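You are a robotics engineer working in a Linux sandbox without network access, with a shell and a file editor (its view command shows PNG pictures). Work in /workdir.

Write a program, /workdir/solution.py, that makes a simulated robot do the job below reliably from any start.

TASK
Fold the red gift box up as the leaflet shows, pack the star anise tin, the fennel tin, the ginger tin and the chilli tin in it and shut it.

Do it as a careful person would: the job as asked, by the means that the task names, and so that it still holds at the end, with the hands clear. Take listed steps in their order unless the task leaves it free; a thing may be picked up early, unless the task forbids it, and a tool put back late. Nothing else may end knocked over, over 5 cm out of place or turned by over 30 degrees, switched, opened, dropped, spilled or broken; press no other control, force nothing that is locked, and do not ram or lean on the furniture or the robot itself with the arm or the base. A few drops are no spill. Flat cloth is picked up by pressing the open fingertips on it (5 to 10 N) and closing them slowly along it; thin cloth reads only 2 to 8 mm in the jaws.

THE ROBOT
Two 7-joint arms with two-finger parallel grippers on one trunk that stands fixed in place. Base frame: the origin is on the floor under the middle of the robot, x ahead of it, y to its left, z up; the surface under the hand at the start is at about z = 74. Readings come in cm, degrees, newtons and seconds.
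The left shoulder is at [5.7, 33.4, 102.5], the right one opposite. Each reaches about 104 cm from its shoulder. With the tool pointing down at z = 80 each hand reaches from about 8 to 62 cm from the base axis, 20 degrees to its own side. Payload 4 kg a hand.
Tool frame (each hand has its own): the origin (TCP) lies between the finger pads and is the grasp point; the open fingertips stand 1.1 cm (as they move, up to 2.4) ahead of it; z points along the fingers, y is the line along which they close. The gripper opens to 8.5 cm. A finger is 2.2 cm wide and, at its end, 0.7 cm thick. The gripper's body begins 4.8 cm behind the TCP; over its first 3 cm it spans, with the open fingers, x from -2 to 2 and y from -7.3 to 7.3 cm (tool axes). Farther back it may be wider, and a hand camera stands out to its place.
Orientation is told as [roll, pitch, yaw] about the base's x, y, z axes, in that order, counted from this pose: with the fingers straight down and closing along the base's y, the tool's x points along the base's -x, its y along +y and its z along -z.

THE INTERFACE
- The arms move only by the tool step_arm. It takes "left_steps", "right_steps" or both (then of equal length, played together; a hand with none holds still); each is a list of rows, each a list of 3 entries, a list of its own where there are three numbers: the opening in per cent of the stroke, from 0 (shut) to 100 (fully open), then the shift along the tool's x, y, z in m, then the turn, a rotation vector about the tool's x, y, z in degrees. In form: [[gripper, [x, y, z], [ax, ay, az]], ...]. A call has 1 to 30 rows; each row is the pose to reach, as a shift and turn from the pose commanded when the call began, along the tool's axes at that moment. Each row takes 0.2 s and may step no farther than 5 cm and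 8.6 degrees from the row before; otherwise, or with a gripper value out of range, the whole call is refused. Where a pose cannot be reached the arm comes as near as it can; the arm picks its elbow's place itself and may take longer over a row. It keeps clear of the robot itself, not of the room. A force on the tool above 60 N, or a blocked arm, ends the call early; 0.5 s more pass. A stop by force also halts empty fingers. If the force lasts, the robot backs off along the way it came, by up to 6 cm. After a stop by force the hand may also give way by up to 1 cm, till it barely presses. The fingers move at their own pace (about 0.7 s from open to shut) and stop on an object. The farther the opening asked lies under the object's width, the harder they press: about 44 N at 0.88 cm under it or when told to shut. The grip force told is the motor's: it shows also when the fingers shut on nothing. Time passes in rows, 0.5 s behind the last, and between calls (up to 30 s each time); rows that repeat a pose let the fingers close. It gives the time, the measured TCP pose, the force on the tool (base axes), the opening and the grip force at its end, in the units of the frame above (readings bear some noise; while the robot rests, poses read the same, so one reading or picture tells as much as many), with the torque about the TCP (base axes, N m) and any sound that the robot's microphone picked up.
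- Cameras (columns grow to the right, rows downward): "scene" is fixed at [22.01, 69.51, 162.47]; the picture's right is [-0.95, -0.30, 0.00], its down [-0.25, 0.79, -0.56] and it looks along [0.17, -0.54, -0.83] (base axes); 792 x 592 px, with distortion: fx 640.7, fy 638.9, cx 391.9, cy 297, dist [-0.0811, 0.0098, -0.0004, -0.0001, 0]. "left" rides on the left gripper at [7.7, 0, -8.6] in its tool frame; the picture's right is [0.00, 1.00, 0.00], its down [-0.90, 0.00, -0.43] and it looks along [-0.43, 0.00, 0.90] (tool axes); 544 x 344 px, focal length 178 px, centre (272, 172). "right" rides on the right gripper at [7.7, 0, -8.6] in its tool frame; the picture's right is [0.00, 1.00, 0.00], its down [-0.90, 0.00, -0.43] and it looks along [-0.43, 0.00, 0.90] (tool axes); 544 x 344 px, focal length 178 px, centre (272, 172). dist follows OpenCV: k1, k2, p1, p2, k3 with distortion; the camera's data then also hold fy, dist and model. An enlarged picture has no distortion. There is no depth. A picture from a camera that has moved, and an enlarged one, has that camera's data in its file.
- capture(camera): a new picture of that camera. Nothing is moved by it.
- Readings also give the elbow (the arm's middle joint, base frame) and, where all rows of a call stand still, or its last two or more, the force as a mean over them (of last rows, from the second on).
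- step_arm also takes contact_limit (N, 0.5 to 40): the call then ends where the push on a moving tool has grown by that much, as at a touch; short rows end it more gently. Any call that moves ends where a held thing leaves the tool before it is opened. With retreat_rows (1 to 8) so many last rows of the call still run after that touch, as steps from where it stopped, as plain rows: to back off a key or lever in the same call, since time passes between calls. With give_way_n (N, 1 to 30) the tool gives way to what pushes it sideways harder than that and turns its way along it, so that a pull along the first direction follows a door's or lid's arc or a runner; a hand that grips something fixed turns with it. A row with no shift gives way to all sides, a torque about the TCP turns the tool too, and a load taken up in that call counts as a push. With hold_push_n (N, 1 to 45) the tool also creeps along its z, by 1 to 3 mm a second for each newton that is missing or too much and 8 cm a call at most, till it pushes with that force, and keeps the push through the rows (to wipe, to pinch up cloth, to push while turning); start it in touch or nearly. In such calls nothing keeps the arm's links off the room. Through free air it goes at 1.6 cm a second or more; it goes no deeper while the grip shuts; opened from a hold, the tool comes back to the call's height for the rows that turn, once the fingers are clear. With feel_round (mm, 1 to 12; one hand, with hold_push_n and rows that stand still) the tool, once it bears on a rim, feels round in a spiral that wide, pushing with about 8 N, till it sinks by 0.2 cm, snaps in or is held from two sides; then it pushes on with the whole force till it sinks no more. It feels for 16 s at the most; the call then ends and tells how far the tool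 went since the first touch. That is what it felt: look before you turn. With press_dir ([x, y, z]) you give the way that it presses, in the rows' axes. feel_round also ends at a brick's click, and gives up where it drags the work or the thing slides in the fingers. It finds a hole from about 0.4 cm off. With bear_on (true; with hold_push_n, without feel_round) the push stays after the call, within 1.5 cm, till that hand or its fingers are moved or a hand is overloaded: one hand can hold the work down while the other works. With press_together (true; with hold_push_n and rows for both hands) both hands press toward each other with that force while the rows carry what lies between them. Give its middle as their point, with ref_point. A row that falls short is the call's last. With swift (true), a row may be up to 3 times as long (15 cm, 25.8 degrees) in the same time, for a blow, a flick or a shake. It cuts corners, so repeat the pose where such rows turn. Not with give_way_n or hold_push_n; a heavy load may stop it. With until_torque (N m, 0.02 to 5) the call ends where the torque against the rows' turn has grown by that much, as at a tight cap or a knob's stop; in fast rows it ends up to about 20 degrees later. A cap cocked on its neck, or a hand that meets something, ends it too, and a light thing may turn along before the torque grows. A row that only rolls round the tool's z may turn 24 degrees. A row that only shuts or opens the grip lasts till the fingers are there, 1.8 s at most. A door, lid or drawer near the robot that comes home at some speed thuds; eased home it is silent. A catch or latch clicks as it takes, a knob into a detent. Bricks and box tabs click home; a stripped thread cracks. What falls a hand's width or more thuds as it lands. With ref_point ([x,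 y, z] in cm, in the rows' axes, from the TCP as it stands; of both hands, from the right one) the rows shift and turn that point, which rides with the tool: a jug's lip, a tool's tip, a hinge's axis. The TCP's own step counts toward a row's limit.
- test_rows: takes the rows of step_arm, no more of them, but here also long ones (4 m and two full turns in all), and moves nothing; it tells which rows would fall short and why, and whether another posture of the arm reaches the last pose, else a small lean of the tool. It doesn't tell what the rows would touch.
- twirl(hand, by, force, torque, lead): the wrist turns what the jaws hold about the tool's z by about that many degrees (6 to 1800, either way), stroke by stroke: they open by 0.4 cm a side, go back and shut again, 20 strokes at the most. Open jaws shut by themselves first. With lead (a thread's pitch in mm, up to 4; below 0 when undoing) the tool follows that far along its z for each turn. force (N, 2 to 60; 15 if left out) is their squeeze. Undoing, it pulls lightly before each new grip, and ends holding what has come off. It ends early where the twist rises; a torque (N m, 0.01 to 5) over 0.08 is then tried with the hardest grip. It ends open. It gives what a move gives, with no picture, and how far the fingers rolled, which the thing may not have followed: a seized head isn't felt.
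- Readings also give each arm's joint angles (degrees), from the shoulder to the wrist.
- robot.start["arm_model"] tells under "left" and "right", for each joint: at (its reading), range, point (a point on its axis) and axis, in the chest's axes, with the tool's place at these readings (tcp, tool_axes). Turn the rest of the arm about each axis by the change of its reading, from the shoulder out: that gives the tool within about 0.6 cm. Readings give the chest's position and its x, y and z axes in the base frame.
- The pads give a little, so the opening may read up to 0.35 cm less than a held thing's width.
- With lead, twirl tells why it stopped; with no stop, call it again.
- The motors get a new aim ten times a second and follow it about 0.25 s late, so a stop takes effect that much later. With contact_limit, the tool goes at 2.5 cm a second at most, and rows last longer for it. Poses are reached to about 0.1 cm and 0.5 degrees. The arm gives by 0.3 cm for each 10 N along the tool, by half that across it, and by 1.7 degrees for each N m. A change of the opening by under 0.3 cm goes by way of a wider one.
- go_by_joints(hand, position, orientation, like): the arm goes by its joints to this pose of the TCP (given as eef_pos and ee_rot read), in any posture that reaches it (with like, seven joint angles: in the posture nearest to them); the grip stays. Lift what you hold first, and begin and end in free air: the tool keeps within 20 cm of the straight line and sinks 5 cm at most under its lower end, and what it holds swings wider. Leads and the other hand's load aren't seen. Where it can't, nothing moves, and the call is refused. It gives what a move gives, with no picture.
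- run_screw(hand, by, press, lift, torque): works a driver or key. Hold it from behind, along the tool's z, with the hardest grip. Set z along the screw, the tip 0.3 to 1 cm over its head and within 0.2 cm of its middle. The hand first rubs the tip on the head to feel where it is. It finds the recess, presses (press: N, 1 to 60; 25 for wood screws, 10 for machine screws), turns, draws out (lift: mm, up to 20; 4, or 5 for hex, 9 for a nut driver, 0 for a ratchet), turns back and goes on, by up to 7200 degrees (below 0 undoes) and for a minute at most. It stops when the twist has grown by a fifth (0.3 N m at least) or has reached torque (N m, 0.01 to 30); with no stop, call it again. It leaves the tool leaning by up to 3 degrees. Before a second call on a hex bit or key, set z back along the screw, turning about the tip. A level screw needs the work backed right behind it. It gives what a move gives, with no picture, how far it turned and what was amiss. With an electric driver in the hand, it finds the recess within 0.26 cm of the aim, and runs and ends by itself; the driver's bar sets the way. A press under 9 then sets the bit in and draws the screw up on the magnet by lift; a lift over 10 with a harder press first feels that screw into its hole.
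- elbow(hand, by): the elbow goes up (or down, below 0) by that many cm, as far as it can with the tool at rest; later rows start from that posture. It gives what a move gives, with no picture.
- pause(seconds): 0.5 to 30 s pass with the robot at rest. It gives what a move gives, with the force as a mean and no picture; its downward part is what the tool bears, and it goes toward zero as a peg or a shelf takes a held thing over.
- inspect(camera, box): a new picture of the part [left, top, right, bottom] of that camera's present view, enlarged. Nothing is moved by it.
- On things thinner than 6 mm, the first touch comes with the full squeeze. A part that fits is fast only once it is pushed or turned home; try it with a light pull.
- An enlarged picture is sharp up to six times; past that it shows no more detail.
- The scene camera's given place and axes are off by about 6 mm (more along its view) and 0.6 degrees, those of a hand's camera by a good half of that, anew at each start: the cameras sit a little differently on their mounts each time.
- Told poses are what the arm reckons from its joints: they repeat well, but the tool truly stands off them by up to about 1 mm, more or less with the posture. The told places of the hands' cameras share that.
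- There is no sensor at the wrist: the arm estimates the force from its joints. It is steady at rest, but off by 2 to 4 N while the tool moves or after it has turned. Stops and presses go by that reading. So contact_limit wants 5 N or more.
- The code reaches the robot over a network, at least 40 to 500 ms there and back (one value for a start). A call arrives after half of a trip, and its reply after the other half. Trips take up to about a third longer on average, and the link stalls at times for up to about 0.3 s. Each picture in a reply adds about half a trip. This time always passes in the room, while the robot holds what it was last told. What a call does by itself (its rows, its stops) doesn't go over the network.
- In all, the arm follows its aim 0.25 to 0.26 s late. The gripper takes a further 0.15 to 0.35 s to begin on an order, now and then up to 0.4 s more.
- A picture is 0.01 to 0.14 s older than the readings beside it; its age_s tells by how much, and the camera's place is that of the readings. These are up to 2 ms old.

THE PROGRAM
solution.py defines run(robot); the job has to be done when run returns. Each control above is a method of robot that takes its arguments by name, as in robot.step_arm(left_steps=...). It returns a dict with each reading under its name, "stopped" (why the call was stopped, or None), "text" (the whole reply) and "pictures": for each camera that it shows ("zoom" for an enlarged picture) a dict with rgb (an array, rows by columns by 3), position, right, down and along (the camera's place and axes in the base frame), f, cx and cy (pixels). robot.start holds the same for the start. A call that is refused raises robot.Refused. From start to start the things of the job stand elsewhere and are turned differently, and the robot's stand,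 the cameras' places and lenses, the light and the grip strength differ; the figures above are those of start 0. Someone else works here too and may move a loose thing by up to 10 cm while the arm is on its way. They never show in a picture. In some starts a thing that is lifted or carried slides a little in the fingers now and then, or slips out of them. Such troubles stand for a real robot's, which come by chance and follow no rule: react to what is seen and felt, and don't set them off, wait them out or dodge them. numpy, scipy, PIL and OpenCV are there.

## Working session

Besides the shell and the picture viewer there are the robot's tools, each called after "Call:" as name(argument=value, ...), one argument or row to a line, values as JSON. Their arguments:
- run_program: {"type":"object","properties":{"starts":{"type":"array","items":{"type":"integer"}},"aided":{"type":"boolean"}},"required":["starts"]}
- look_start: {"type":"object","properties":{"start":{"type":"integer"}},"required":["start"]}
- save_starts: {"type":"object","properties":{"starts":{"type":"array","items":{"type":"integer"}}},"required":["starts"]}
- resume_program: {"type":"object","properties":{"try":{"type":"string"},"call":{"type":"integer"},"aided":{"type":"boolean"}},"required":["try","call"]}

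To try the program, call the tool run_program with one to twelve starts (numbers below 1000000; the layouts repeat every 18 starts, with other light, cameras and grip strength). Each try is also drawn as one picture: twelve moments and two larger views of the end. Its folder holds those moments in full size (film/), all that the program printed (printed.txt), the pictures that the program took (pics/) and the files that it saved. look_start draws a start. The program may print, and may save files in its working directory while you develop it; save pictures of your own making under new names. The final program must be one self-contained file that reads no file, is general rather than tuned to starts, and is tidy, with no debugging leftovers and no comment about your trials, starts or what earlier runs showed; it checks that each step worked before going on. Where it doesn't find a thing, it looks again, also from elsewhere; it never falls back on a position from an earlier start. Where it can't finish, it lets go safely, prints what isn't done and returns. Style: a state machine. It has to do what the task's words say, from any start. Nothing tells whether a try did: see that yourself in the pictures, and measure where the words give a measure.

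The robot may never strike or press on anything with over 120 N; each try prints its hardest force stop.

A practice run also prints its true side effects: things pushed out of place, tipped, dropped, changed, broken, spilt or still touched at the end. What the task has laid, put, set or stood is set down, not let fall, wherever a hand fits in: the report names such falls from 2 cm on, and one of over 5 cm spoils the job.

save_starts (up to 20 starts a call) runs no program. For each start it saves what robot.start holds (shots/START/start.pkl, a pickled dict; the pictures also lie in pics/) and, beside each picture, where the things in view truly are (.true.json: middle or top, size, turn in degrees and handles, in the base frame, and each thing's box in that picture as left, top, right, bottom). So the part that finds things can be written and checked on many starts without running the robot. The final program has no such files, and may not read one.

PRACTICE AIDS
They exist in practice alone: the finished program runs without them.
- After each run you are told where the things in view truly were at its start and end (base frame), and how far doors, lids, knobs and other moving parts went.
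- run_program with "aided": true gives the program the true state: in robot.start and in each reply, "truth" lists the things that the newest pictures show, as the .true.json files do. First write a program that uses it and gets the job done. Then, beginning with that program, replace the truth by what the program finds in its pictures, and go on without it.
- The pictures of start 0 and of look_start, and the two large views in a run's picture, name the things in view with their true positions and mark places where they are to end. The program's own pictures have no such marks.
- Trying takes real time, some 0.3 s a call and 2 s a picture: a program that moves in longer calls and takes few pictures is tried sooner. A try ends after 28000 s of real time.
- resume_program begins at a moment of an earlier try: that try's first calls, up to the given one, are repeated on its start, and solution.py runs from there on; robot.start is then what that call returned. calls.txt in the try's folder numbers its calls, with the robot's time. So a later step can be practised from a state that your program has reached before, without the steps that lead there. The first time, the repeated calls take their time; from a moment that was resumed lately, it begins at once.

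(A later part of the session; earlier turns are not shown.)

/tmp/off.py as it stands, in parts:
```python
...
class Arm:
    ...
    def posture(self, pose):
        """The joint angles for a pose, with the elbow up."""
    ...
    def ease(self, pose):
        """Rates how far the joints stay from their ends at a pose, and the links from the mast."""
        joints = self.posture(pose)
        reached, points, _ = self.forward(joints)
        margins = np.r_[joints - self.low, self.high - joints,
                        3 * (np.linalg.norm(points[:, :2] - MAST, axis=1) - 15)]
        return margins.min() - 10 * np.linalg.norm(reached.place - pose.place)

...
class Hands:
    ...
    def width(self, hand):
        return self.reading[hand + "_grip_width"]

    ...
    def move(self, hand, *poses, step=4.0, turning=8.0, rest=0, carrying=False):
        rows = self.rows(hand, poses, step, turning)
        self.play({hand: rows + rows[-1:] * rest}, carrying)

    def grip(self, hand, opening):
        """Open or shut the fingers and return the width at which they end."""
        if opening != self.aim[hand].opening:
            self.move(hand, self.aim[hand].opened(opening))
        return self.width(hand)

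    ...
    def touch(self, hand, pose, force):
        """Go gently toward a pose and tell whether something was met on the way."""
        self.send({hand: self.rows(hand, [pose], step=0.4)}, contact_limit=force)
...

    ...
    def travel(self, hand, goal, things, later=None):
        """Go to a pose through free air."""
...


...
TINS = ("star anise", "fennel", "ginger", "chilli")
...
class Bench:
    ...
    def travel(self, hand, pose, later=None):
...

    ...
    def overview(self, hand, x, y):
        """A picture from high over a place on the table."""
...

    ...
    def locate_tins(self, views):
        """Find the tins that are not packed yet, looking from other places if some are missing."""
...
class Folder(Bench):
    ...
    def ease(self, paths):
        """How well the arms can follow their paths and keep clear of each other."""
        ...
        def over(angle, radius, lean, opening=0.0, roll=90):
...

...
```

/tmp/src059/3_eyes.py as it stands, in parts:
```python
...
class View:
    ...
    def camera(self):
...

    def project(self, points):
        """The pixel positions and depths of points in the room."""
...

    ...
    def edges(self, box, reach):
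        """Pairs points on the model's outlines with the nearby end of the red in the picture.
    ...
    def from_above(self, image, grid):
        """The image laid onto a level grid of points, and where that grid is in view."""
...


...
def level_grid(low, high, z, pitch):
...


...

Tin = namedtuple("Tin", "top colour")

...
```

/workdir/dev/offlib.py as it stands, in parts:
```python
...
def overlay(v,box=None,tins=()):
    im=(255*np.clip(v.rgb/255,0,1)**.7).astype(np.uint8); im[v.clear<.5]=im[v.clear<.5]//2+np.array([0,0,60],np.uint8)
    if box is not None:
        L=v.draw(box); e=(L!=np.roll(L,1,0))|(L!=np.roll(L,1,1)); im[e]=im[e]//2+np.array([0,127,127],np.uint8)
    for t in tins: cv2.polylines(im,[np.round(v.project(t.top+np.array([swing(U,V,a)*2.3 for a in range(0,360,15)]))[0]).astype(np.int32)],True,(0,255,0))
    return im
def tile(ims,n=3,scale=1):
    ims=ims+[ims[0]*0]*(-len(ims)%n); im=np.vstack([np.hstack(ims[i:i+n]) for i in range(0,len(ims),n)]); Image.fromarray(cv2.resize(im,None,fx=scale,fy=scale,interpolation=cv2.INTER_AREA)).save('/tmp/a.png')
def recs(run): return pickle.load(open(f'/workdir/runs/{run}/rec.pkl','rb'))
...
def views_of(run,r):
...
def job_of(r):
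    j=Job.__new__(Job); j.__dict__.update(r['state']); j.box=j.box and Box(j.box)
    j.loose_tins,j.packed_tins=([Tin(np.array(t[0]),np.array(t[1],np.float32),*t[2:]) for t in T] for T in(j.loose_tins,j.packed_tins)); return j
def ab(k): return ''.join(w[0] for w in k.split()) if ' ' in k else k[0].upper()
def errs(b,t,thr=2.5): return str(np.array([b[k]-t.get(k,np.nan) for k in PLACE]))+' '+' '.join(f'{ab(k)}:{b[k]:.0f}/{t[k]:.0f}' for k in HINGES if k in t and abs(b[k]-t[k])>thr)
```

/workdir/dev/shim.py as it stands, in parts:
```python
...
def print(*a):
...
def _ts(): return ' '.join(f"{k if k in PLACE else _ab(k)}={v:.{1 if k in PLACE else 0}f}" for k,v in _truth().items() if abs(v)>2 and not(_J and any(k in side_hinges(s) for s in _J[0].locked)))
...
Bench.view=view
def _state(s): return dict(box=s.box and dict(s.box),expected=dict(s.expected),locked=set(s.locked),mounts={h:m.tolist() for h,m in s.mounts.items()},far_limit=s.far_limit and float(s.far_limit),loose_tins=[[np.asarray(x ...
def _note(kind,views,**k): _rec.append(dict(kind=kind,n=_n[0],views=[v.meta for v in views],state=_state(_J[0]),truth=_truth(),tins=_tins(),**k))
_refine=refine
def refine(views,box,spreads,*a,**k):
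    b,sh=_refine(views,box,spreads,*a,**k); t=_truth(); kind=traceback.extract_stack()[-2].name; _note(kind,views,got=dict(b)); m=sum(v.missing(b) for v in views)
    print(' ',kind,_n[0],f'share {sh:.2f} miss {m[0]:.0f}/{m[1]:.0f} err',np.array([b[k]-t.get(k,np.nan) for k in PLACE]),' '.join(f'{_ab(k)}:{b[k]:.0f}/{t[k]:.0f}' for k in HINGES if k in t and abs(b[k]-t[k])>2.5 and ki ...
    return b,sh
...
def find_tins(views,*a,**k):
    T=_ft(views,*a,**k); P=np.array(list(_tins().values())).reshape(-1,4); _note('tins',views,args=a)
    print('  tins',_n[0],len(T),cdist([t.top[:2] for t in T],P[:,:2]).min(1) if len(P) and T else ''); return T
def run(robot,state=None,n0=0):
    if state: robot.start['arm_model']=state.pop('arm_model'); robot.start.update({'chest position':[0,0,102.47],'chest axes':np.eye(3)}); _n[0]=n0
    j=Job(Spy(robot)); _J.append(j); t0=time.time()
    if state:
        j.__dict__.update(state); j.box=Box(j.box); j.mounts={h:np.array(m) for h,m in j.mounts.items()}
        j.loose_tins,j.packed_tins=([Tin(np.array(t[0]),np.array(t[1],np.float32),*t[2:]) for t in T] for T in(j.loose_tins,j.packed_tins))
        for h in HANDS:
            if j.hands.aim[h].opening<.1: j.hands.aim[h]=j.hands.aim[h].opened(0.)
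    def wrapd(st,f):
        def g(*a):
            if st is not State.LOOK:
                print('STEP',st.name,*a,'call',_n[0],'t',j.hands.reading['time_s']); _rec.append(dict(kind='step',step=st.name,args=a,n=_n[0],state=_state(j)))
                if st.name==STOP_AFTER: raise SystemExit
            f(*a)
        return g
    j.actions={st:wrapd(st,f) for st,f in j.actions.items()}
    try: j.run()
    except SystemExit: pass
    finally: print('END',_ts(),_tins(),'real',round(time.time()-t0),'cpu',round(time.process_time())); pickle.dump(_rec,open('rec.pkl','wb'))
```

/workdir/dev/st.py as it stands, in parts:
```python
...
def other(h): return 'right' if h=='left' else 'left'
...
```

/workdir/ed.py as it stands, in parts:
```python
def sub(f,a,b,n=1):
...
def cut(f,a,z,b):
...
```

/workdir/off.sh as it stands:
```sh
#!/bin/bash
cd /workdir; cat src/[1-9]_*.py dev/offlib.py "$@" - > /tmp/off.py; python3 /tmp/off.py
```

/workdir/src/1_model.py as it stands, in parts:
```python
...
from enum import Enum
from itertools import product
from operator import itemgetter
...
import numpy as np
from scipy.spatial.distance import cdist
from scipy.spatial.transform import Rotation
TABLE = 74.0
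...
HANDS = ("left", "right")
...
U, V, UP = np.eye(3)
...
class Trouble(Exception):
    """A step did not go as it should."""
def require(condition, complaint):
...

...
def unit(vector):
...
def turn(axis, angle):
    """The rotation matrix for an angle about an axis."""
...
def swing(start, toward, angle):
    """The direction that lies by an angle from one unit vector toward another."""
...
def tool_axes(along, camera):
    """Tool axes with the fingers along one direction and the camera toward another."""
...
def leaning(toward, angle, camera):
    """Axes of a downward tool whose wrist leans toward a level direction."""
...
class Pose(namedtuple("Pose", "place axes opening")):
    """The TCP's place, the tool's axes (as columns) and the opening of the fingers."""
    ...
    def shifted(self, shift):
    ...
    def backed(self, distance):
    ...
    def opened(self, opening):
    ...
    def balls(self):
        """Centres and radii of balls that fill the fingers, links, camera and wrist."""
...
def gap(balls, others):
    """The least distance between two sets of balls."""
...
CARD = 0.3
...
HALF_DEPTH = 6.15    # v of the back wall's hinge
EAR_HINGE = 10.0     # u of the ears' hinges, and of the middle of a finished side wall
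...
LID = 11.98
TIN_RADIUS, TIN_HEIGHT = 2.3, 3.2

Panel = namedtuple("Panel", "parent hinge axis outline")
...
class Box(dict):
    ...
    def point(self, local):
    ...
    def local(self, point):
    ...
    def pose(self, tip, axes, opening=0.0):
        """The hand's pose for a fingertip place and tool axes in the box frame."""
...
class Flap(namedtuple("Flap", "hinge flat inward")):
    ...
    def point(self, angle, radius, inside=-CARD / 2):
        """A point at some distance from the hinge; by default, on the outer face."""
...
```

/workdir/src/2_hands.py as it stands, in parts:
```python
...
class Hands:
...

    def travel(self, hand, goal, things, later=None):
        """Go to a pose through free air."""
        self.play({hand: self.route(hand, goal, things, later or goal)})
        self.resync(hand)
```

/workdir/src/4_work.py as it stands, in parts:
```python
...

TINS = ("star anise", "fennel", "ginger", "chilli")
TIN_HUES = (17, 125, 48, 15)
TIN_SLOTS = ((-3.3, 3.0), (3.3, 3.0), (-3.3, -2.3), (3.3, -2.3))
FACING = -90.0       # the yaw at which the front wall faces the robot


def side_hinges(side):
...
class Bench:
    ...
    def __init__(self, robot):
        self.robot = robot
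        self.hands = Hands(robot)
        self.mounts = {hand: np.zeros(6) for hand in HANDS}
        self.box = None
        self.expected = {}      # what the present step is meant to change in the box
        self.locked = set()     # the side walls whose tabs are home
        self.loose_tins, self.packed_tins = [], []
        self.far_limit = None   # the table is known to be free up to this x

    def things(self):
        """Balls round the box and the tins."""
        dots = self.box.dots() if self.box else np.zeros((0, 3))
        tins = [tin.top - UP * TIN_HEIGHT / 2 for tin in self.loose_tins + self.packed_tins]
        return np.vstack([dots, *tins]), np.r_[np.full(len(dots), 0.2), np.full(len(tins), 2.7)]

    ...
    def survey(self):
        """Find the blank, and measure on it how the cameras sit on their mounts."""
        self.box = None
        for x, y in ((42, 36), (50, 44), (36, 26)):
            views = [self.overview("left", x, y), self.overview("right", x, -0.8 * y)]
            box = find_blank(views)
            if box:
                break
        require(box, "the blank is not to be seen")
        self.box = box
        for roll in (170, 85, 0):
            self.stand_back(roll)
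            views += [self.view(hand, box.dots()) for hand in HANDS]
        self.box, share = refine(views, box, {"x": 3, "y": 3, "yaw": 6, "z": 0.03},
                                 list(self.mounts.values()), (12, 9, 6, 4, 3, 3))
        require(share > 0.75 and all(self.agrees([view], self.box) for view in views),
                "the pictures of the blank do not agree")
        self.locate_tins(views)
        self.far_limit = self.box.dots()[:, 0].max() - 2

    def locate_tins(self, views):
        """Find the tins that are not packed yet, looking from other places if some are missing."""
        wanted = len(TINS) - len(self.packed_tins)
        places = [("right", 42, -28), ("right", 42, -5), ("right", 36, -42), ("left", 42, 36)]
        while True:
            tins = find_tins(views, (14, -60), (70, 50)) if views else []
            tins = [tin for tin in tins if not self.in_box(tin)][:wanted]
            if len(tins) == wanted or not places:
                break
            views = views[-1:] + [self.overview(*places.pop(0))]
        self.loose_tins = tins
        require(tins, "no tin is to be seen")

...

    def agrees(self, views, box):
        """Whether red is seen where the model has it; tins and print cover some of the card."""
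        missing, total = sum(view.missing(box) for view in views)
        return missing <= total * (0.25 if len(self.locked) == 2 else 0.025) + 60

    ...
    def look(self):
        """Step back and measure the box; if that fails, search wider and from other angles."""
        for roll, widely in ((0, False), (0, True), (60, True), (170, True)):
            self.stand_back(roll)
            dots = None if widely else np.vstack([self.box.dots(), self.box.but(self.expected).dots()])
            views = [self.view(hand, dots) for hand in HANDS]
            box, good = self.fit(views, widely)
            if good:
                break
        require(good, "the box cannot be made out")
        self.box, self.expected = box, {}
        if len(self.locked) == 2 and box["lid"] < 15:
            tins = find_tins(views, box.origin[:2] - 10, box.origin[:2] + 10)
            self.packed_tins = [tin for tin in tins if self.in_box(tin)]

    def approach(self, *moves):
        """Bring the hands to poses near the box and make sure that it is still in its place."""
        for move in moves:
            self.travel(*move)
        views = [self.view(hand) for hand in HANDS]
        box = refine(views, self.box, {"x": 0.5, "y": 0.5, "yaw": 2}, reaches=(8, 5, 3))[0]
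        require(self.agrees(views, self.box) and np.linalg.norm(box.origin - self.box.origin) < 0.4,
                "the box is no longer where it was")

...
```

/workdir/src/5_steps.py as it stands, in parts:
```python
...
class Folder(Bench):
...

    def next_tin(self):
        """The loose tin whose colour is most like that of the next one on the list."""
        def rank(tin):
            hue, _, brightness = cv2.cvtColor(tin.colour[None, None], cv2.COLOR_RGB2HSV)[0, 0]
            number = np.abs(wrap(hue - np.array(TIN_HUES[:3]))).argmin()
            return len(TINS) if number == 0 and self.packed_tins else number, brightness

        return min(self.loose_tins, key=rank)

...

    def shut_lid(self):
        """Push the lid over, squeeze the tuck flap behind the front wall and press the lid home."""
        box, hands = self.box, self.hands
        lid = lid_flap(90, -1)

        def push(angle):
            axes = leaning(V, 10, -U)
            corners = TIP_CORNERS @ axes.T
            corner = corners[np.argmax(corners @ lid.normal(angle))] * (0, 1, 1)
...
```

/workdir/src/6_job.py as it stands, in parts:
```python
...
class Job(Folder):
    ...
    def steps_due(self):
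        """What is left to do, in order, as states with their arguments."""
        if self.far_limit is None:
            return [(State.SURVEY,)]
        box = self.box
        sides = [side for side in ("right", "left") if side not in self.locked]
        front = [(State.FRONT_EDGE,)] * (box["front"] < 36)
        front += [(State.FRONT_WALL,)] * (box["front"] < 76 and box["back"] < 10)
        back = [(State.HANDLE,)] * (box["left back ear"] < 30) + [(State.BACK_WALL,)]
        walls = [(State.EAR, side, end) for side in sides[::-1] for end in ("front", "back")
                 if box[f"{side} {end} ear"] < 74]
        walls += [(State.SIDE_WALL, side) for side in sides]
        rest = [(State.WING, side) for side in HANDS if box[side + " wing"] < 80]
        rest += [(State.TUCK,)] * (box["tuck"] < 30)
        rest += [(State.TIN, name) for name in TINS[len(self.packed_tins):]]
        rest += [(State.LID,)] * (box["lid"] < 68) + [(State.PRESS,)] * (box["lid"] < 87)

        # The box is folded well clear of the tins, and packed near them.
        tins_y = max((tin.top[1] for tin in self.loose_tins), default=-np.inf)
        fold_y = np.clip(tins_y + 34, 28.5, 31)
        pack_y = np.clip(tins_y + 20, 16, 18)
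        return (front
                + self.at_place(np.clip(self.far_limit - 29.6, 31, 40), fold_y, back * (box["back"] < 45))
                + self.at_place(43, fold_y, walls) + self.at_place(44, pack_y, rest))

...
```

View /tmp/a.png

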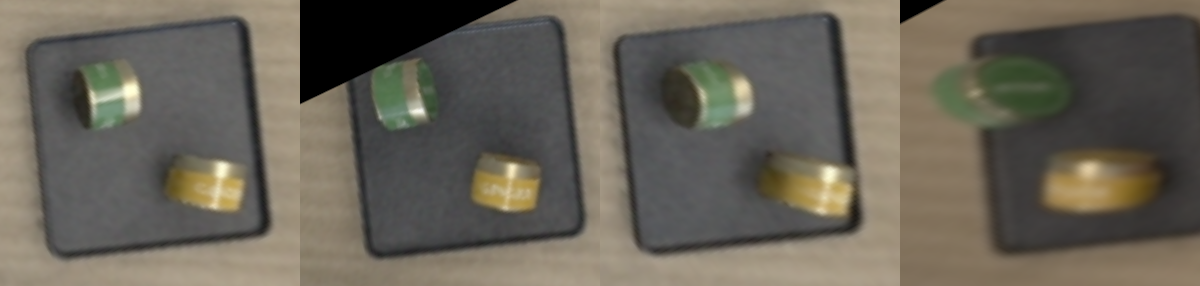

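```bash
cd /workdir; python3 - <<'E'
from ed import *
s=open('src/3_eyes.py').read(); i=s.index('Tin = namedtuple')
open('src/3_eyes.py','w').write(s[:i]+'''class Chart:
    """A view laid onto a level grid, in which outlines can be looked for."""

    PITCH = 0.15

    def __init__(self, view, grid):
        rgb, seen = view.from_above(view.rgb, grid)
        self.seen = cv2.erode(seen.astype(np.float32), np.ones((5, 5)), borderValue=0)
        self.colour = cv2.blur(rgb, (17, 17))
        dx, dy = (cv2.Sobel(np.log(rgb + 15), -1, *order) / 8 for order in ((0, 1), (1, 0)))
        xx, xy, yy = (cv2.GaussianBlur((a * b).sum(2), (0, 0), 0.8)
                      for a, b in ((dx, dx), (dx, dy), (dy, dy)))
        self.edges = np.array([yy - xx, -2 * xy]) * self.seen / (xx + yy + 0.04 ** 2)

    def match(self, strokes):
        """For each place, how well the edges round it follow the strokes (pairs of offsets)."""
        score, weight = np.zeros((2, *self.seen.shape), np.float32)
        for start, end in strokes:
            c, s = unit(end - start)[:2].astype(np.float32)
            shift = np.round(-(start + end)[:2] / 2 / self.PITCH).astype(int)
            score += np.roll(self.edges[0] * (c * c - s * s) + self.edges[1] * (2 * c * s), shift, (0, 1))
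            weight += np.roll(self.seen, shift, (0, 1))
        return cv2.GaussianBlur(score / np.maximum(weight, 0.8 * len(strokes)), (0, 0), 0.7)


def arc(middle, start, toward, angles):
    """Strokes along the rim of a tin."""
    points = [middle + swing(start, toward, angle) * (TIN_RADIUS - 0.05) for angle in angles]
    return list(zip(points, points[1:]))


def peaks(score, grid, least):
    """The spots where a score tops a limit, the highest first and well apart."""
    while score.max() > least:
        spot = np.unravel_index(score.argmax(), score.shape)
        yield spot
        score = score * (np.linalg.norm(grid - grid[spot], axis=2) > 4)


def find_tins(views, middle, reach):
    """The tins that stand within a square round a place."""
    grid = level_grid(middle[:2] - reach - 3, middle[:2] + reach + 3, TABLE + CARD + TIN_HEIGHT, Chart.PITCH)
    charts = [Chart(view, grid) for view in views]
    scores = np.array([chart.match(arc(0, U, V, range(0, 361, 9))) for chart in charts])
    return [Tin(grid[spot] - UP * TIN_HEIGHT / 2, UP, charts[scores.argmax(0)[spot]].colour[spot])
            for spot in peaks(scores.max(0), grid, 0.7)]


def find_fallen_tin(views, middle, reach, colour):
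    """A tin of some colour that lies on its side within a square round a place, or None."""
    grid = level_grid(middle[:2] - reach, middle[:2] + reach, TABLE + 3, 0.4)
    likeness = 0
    for view in views:
        rgb, seen = view.from_above(view.rgb, grid)
        unlike = (np.diff(np.log((rgb + 1) / colour)) ** 2).sum(2)
        likeness += cv2.blur(seen * np.exp(-unlike / 0.25 ** 2), (7, 7)) / len(views)
    rated = [(0.5, None)]
    for spot in islice(peaks(likeness, grid, 0.1), 6):
        patch = level_grid(grid[spot][:2] - 7, grid[spot][:2] + 7, TABLE + TIN_RADIUS + CARD / 2, Chart.PITCH)
        charts = [Chart(view, patch) for view in views]
        for heading in range(0, 360, 8):
            axis, score = swing(U, V, heading), 0
            rims = [stroke for along in (-1.55, 0.6, 1.6)
                    for stroke in arc(axis * along, UP, np.cross(UP, axis), range(-60, 61, 12))]
            for view, chart in zip(views, charts):
                sight = view.camera()[0] - grid[spot]
                flank = unit(np.cross(sight, axis)) * (TIN_RADIUS - 0.05)
                strokes = np.array(rims + [(s * flank + axis * along, s * flank + axis * (along + 0.3))
                                           for s in (-1, 1) for along in np.arange(-1.35, 1.2, 0.3)])
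                score += chart.match(strokes - strokes[..., 2:] * sight / sight[2]) / len(views)
            rated.append((score.max(), Tin(patch.reshape(-1, 3)[score.argmax()], axis, colour)))
    return max(rated, key=first_item)[1]


''')
sub('1','from itertools import product','from itertools import islice, product')
sub('1','from scipy.spatial.distance','from scipy.optimize import linear_sum_assignment\nfrom scipy.spatial.distance')
sub('1','TIN_RADIUS, TIN_HEIGHT = 2.3, 3.2\n','')
open('src/1_model.py','a').write('''# ---------------------------------------------------------------- the tins

TIN_RADIUS, TIN_HEIGHT = 2.3, 3.2
TIN_COLOURS = {"star anise": (70, 44, 28), "fennel": (52, 76, 47),
               "ginger": (130, 104, 40), "chilli": (122, 65, 38)}
TIN_SLOTS = ((-3.3, 3.0), (3.3, 3.0), (-3.3, -2.3), (3.3, -2.3))


class Tin(namedtuple("Tin", "middle axis colour")):
    """A tin; its axis points from its bottom to its lid."""

    def dots(self):
        axes = tool_axes(self.axis, U + V + UP)
        rings = [swing(U, V, angle) * radius + UP * height for angle in range(0, 360, 18)
                 for radius, height in ((1, 1.4), (2.1, 1.4), (2.1, 0.5), (2.1, -0.5), (2.1, -1.4))]
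        return self.middle + rings @ axes.T

    def distance(self, point):
        return np.linalg.norm((self.middle - point)[:2])


''')
cut('4','TINS = (','FACING =','')
sub('4','''        self.loose_tins, self.packed_tins = [], []
''','''        self.loose_tins = []    # the tins seen outside the box
        self.boxed_tins = []    # the tins seen in it
        self.packed = {}        # the slot of each tin that was set down in the box
        self.tray_spots = []    # where the tins stood at first
''')
cut('4','        dots = self.box.dots() if','    def travel','''        things = [self.box, *self.loose_tins, *self.boxed_tins]
        dots = np.vstack([np.zeros((0, 3))] + [thing.dots() for thing in things if thing and thing is not but])
        return dots, np.full(len(dots), 0.2)

''')
sub('4','def things(self):','def things(self, but=None):')
sub('4','''        self.locate_tins(views)
''','''        for _ in self.tin_searches():
            if len(self.loose_tins) >= len(TIN_COLOURS):
                break
        require(self.loose_tins, "no tin is to be seen")
        self.tray_spots = [tin.middle for tin in self.loose_tins]
''')
cut('4','    def locate_tins','    def agrees','''    def tin_searches(self):
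        """Look for the loose tins from one place after the other, yielding each picture."""
        for place in (("right", 42, -28), ("right", 42, -8), ("right", 36, -42), ("left", 42, 30)):
            view = self.overview(*place)
            self.note_tins([view], WORK_AREA, 45)
            yield view

    def note_tins(self, views, middle, reach):
        """Bring the list of loose tins up to date for a square round a place."""
        def in_sight(tin):
            return (np.abs(tin.middle - middle)[:2].max() < reach
                    and any(view.from_above(view.red, tin.dots()[None])[1].all() for view in views))

        found = [tin for tin in find_tins(views, middle, reach) if not self.in_box(tin)]
        self.loose_tins = found + [tin for tin in self.loose_tins if not in_sight(tin)
                                   and all(tin.distance(other.middle) > 4 for other in found)]

    def in_box(self, tin):
        return (np.abs(self.box.local(tin.middle)[:2]) < (EAR_HINGE, HALF_DEPTH)).all()

    def on_slot(self, tin, slot, within=1.2):
        return tin.distance(self.box.point((*slot, 0))) < within

''')
cut('4','            tins = find_tins(views, box.origin','    def approach','''            self.boxed_tins = [tin for tin in find_tins(views, box.origin, 10) if self.in_box(tin)]
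            self.packed = {name: slot for name, slot in self.packed.items()
                           if any(self.on_slot(tin, slot) for tin in self.boxed_tins)}

''')
sub('4','FACING = -90.0       # the yaw at which the front wall faces the robot\n','FACING = -90.0       # the yaw at which the front wall faces the robot\nWORK_AREA = np.array([58, -12, TABLE])\n')
cut('5','    def next_tin','    def shut_lid','''    def seek_tin(self, name):
        """Find a tin, by its colour, among those that are not packed yet."""
        names = [each for each in TIN_COLOURS if each not in self.packed]
        strays = [tin for tin in self.boxed_tins
                  if not any(self.on_slot(tin, slot) for slot in self.packed.values())]
        views = []
        for view in self.tin_searches():
            views.append(view)
            tins = self.loose_tins + strays
            unlike = cdist(np.diff([TIN_COLOURS[each] for each in names]),
                           np.diff(np.reshape([tin.colour for tin in tins], (-1, 3))), "sqeuclidean")
            named = {names[i]: tins[k] for i, k in zip(*linear_sum_assignment(unlike))}
            for each in names:
                fallen = each not in named and views[1:] and find_fallen_tin(
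                    views[-2:], WORK_AREA, 45, TIN_COLOURS[each])
                if fallen and all(fallen.distance(tin.middle) > 3 for tin in self.loose_tins + self.boxed_tins):
                    named[each] = fallen
                    self.loose_tins.append(fallen)
            if len(named) == len(names) or (name in named and views[1:]):
                return named[name]
        raise Trouble(f"the {name} tin is not to be seen")

    def tin_grasp(self, middle, spin=0):
        return Pose(middle + UP * 1.55, self.box.axes @ turn(UP, spin) @ leaning(-V, 10, -V), 6.0)

    def pick_tin(self, tin):
        """Grip a tin where there is room for the fingers, following it if it is moved meanwhile."""
        hands, arm = self.hands, self.hands.arms["right"]
        roll = arm.posture(self.tin_grasp(self.box.origin))[6]

        def room(grasp):
            things = self.things(but=tin)
            return min(gap(grasp.shifted(UP * height).balls(), things) for height in range(4))

        def handiness(grasp):
            return 60 * min(room(grasp), 1) + min(arm.ease(grasp), 15) - abs(arm.posture(grasp)[6] - roll) / 20

        for _ in range(4):
            aimed, standing = tin, tin.axis is UP
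            if standing:
                grasp = max((self.tin_grasp(tin.middle, spin) for spin in range(0, 360, 10)), key=handiness)
            else:
                grasp = Pose(tin.middle + UP * 0.9, tool_axes(-UP, tin.axis), 6.0)
            self.travel("right", grasp.shifted(UP * 7))
            views = [self.view("right", tin.middle + 9 * np.array([U, V, -U, -V]))]
            if standing:
                self.note_tins(views, tin.middle, 12)
            else:
                self.loose_tins = [other for other in self.loose_tins if other is not tin]
                self.loose_tins += filter(None, [find_fallen_tin(views, tin.middle, 5, tin.colour)])
            tin = min(self.loose_tins + self.boxed_tins, key=lambda each: each.distance(aimed.middle), default=None)
            require(tin and tin.distance(aimed.middle) < 3.5, "the tin is no longer where it was")
            if tin.distance(aimed.middle) < 0.7:
                break
        grasp = grasp.shifted(tin.middle - aimed.middle)
        require(room(grasp) > -0.1, "there is no room for the fingers beside the tin")
        hands.move("right", grasp.shifted(UP * 4.5))
        require(not hands.touch("right", grasp, 9), "the fingers met something beside the tin")
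        require(4.1 < hands.grip("right", 3.0) < 4.9, "the fingers missed the tin")
        self.loose_tins, self.boxed_tins = ([other for other in tins if other is not tin]
                                            for tins in (self.loose_tins, self.boxed_tins))
        hands.move("right", hands.aim["right"].shifted(UP * 7.5), step=2.5, carrying=True)

    def set_tin_down(self, over, put):
        """Carry the held tin to a pose over its place, lower it till it stands and let it go."""
        hands = self.hands
        self.travel("right", over.opened(3.0))
        require(hands.width("right") > 4.1, "the tin slipped out of the fingers")
        hands.move("right", *(put.shifted(UP * height).opened(3.0) for height in (4.5, 1.8)),
                   step=2, carrying=True)
        hands.touch("right", put.opened(3.0).shifted(-UP * 0.25), 6)
        require(hands.width("right") > 4.1, "the tin slipped out of the fingers")
        hands.grip("right", 5.3)
        hands.move("right", put.shifted(UP * 4.5).opened(5.3), over.opened(5.3), step=2)

    def stand_tin_up(self):
        """Tilt a tin that was picked up lying, and let it settle on its bottom on the tray."""
        things, arm = self.things(), self.hands.arms["right"]
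        puts = [Pose(spot + UP * 0.95, leaning(toward, 60, -toward), 5.3).backed(0.9) for spot in self.tray_spots
                for toward in (swing(V, -U, angle) for angle in range(0, 181, 30))]
        put = max(puts, key=lambda pose: min(10 * gap(pose.balls(), things), arm.ease(pose)))
        self.set_tin_down(put.shifted(UP * 7), put)

    def pack_tin(self, name):
        """Pick a tin up and set it down on a free slot in the box; a fallen one is stood up first."""
        tin = self.seek_tin(name)
        slots = [slot for slot in TIN_SLOTS
                 if not any(self.on_slot(other, slot, 4.7) for other in self.boxed_tins if other is not tin)]
        require(slots, "there is no free place in the box")
        self.pick_tin(tin)
        if tin.axis is not UP:
            self.stand_tin_up()
            return
        (u, v), height = slots[0], CARD + TIN_HEIGHT / 2
        self.set_tin_down(self.tin_grasp(self.box.point((u, -2.3, height + 7.5))),
                          self.tin_grasp(self.box.point((u, v, height))))
        self.packed[name] = slots[0]

''')
sub('6','for name in TINS[len(self.packed_tins):]]','for name in TIN_COLOURS if name not in self.packed]')
sub('6','max((tin.top[1] for tin in self.loose_tins), default=-np.inf)','max(spot[1] for spot in self.tray_spots)')
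# dev tools
cut('dev/shim.py','def _state(s)','def _note','''def _state(s): return dict(box=s.box and dict(s.box),expected=dict(s.expected),locked=set(s.locked),mounts={h:m.tolist() for h,m in s.mounts.items()},far_limit=s.far_limit and float(s.far_limit),packed=dict(s.packed),tray_spots=np.array(s.tray_spots).tolist(),**{k:[[np.asarray(x).tolist() for x in t] for t in getattr(s,k)] for k in('loose_tins','boxed_tins')})
''')
sub('dev/shim.py','t.top[:2]','t.middle[:2]')
sub('dev/shim.py',"_ts() if kind=='fit' else ''","_ts() if kind=='finish' else ''")
cut('dev/shim.py','        j.loose_tins,j.packed_tins=','        for h in HANDS:','''        j.loose_tins,j.boxed_tins=([Tin(np.array(t[0]),UP if t[1][2] else np.array(t[1]),t[2]) for t in T] for T in(j.loose_tins,j.boxed_tins)); j.tray_spots=list(np.array(j.tray_spots))
''')
cut('dev/offlib.py','    j.loose_tins,j.packed_tins=','def ab','    return j\n')
cut('dev/offlib.py','    for t in tins: cv2.poly','    return im','''    for t in tins:
        for p in v.project(t.dots())[0]: cv2.circle(im,tuple(np.round(p).astype(int).tolist()),0,(0,255,0))
''')
E
sed -i 's/    return max(rated, key=first_item)\[1\]$/    return max(rated, key=first_item)[1]/' src/3_eyes.py
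./off.sh <<'E'
import inspect
exec(inspect.getsource(find_fallen_tin).replace('    return max(rated, key=first_item)[1]','    b=max(rated[1:]+[(0,None)],key=first_item); return b,max([s for s,t in rated[1:] if t.axis@b[1].axis<0]+[0])'))
run='059_start7'; R=[r for r in recs(run) if r.get('kind')=='tins' and r['n']>370 and r['args'][1][0]-r['args'][0][0]>30][:4]
vs=[views_of(run,r)[-1] for r in R]
for sel in(vs[:1],vs[:2],vs[1:3],vs[2:]):
  for k,c in TIN_COLOURS.items():
    t0=time.time(); (s,t),s2=find_fallen_tin(sel,WORK_AREA,45,c); print(len(sel),k,round(s,2),round(s2,2),t and (t.middle,t.axis),round(time.time()-t0,1))
t0=time.time(); print([t.middle for t in find_tins(vs[:1],WORK_AREA,45)],time.time()-t0)
E
```

```text
1 star anise 0.64 0.57 (array([47.55, 14.45, 76.45]), array([-0.24, -0.97, -0.  ])) 1.1
1 fennel 0.47 0.38 (array([ 30.45, -17.75,  76.45]), array([-0.24,  0.97,  0.  ])) 0.1
1 ginger 0.49 0.44 (array([36.75, -9.35, 76.45]), array([0.03, 1.  , 0.  ])) 0.2
1 chilli 0.67 0.61 (array([47.6 , 21.2 , 76.45]), array([-0.24, -0.97, -0.  ])) 0.8
2 star anise 0.56 0.55 (array([47.1 , 13.25, 76.45]), array([0.17, 0.98, 0.  ])) 1.8
2 fennel 0.54 0.48 (array([ 30.7 , -17.85,  76.45]), array([-0.24,  0.97,  0.  ])) 0.4
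2 ginger 0.55 0.49 (array([ 36.75, -10.55,  76.45]), array([-0.98,  0.21,  0.  ])) 0.3
2 chilli 0.56 0.55 (array([47.05, 13.2 , 76.45]), array([0.17, 0.98, 0.  ])) 0.4
2 star anise 0.55 0.49 (array([47.25, 14.1 , 76.45]), array([-0.24, -0.97, -0.  ])) 2.0
2 fennel 0.55 0.49 (array([ 30.55, -17.8 ,  76.45]), array([-0.1 ,  0.99,  0.  ])) 0.3
2 ginger 0.55 0.49 (array([ 36.9 , -10.45,  76.45]), array([-0.98,  0.21,  0.  ])) 0.3
2 chilli 0.55 0.49 (array([47.3 , 13.7 , 76.45]), array([-0.24, -0.97, -0.  ])) 0.6
2 star anise 0.51 0.43 (array([47.4 , 14.2 , 76.45]), array([-0.24, -0.97, -0.  ])) 1.7
2 fennel 0.48 0.46 (array([ 30.45, -18.45,  76.45]), array([ 0.31, -0.95,  0.  ])) 0.6
2 ginger 0.45 0.39 (array([ 43.95, -15.6 ,  76.45]), array([ 0.17, -0.98,  0.  ])) 0.4
2 chilli 0.51 0.43 (array([47.4 , 14.2 , 76.45]), array([-0.24, -0.97, -0.  ])) 1.1
[array([46.9, 12.6, 75.9]), array([47.2 , 19.35, 75.9 ])] 0.1957690715789795
```

```bash
cd /workdir && ls && wc -l src/*.py dev/*.py
```

```text
dev
ed.py
lg.py
log.txt
mk.sh
off.sh
pics
rect.py
runs
sheet.py
shots
solution.py
src
start0
summ.py
summ2.py
   310 src/1_model.py
   202 src/2_hands.py
   316 src/3_eyes.py
   196 src/4_work.py
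   508 src/5_steps.py
   101 src/6_job.py
    12 dev/clear.py
    67 dev/geo.py
   145 dev/lib0.py
    64 dev/mock.py
    34 dev/offlib.py
    14 dev/rock.py
    71 dev/shim.py
   206 dev/st.py
    12 dev/tins.py
    15 dev/truebox.py
  2273 total
```

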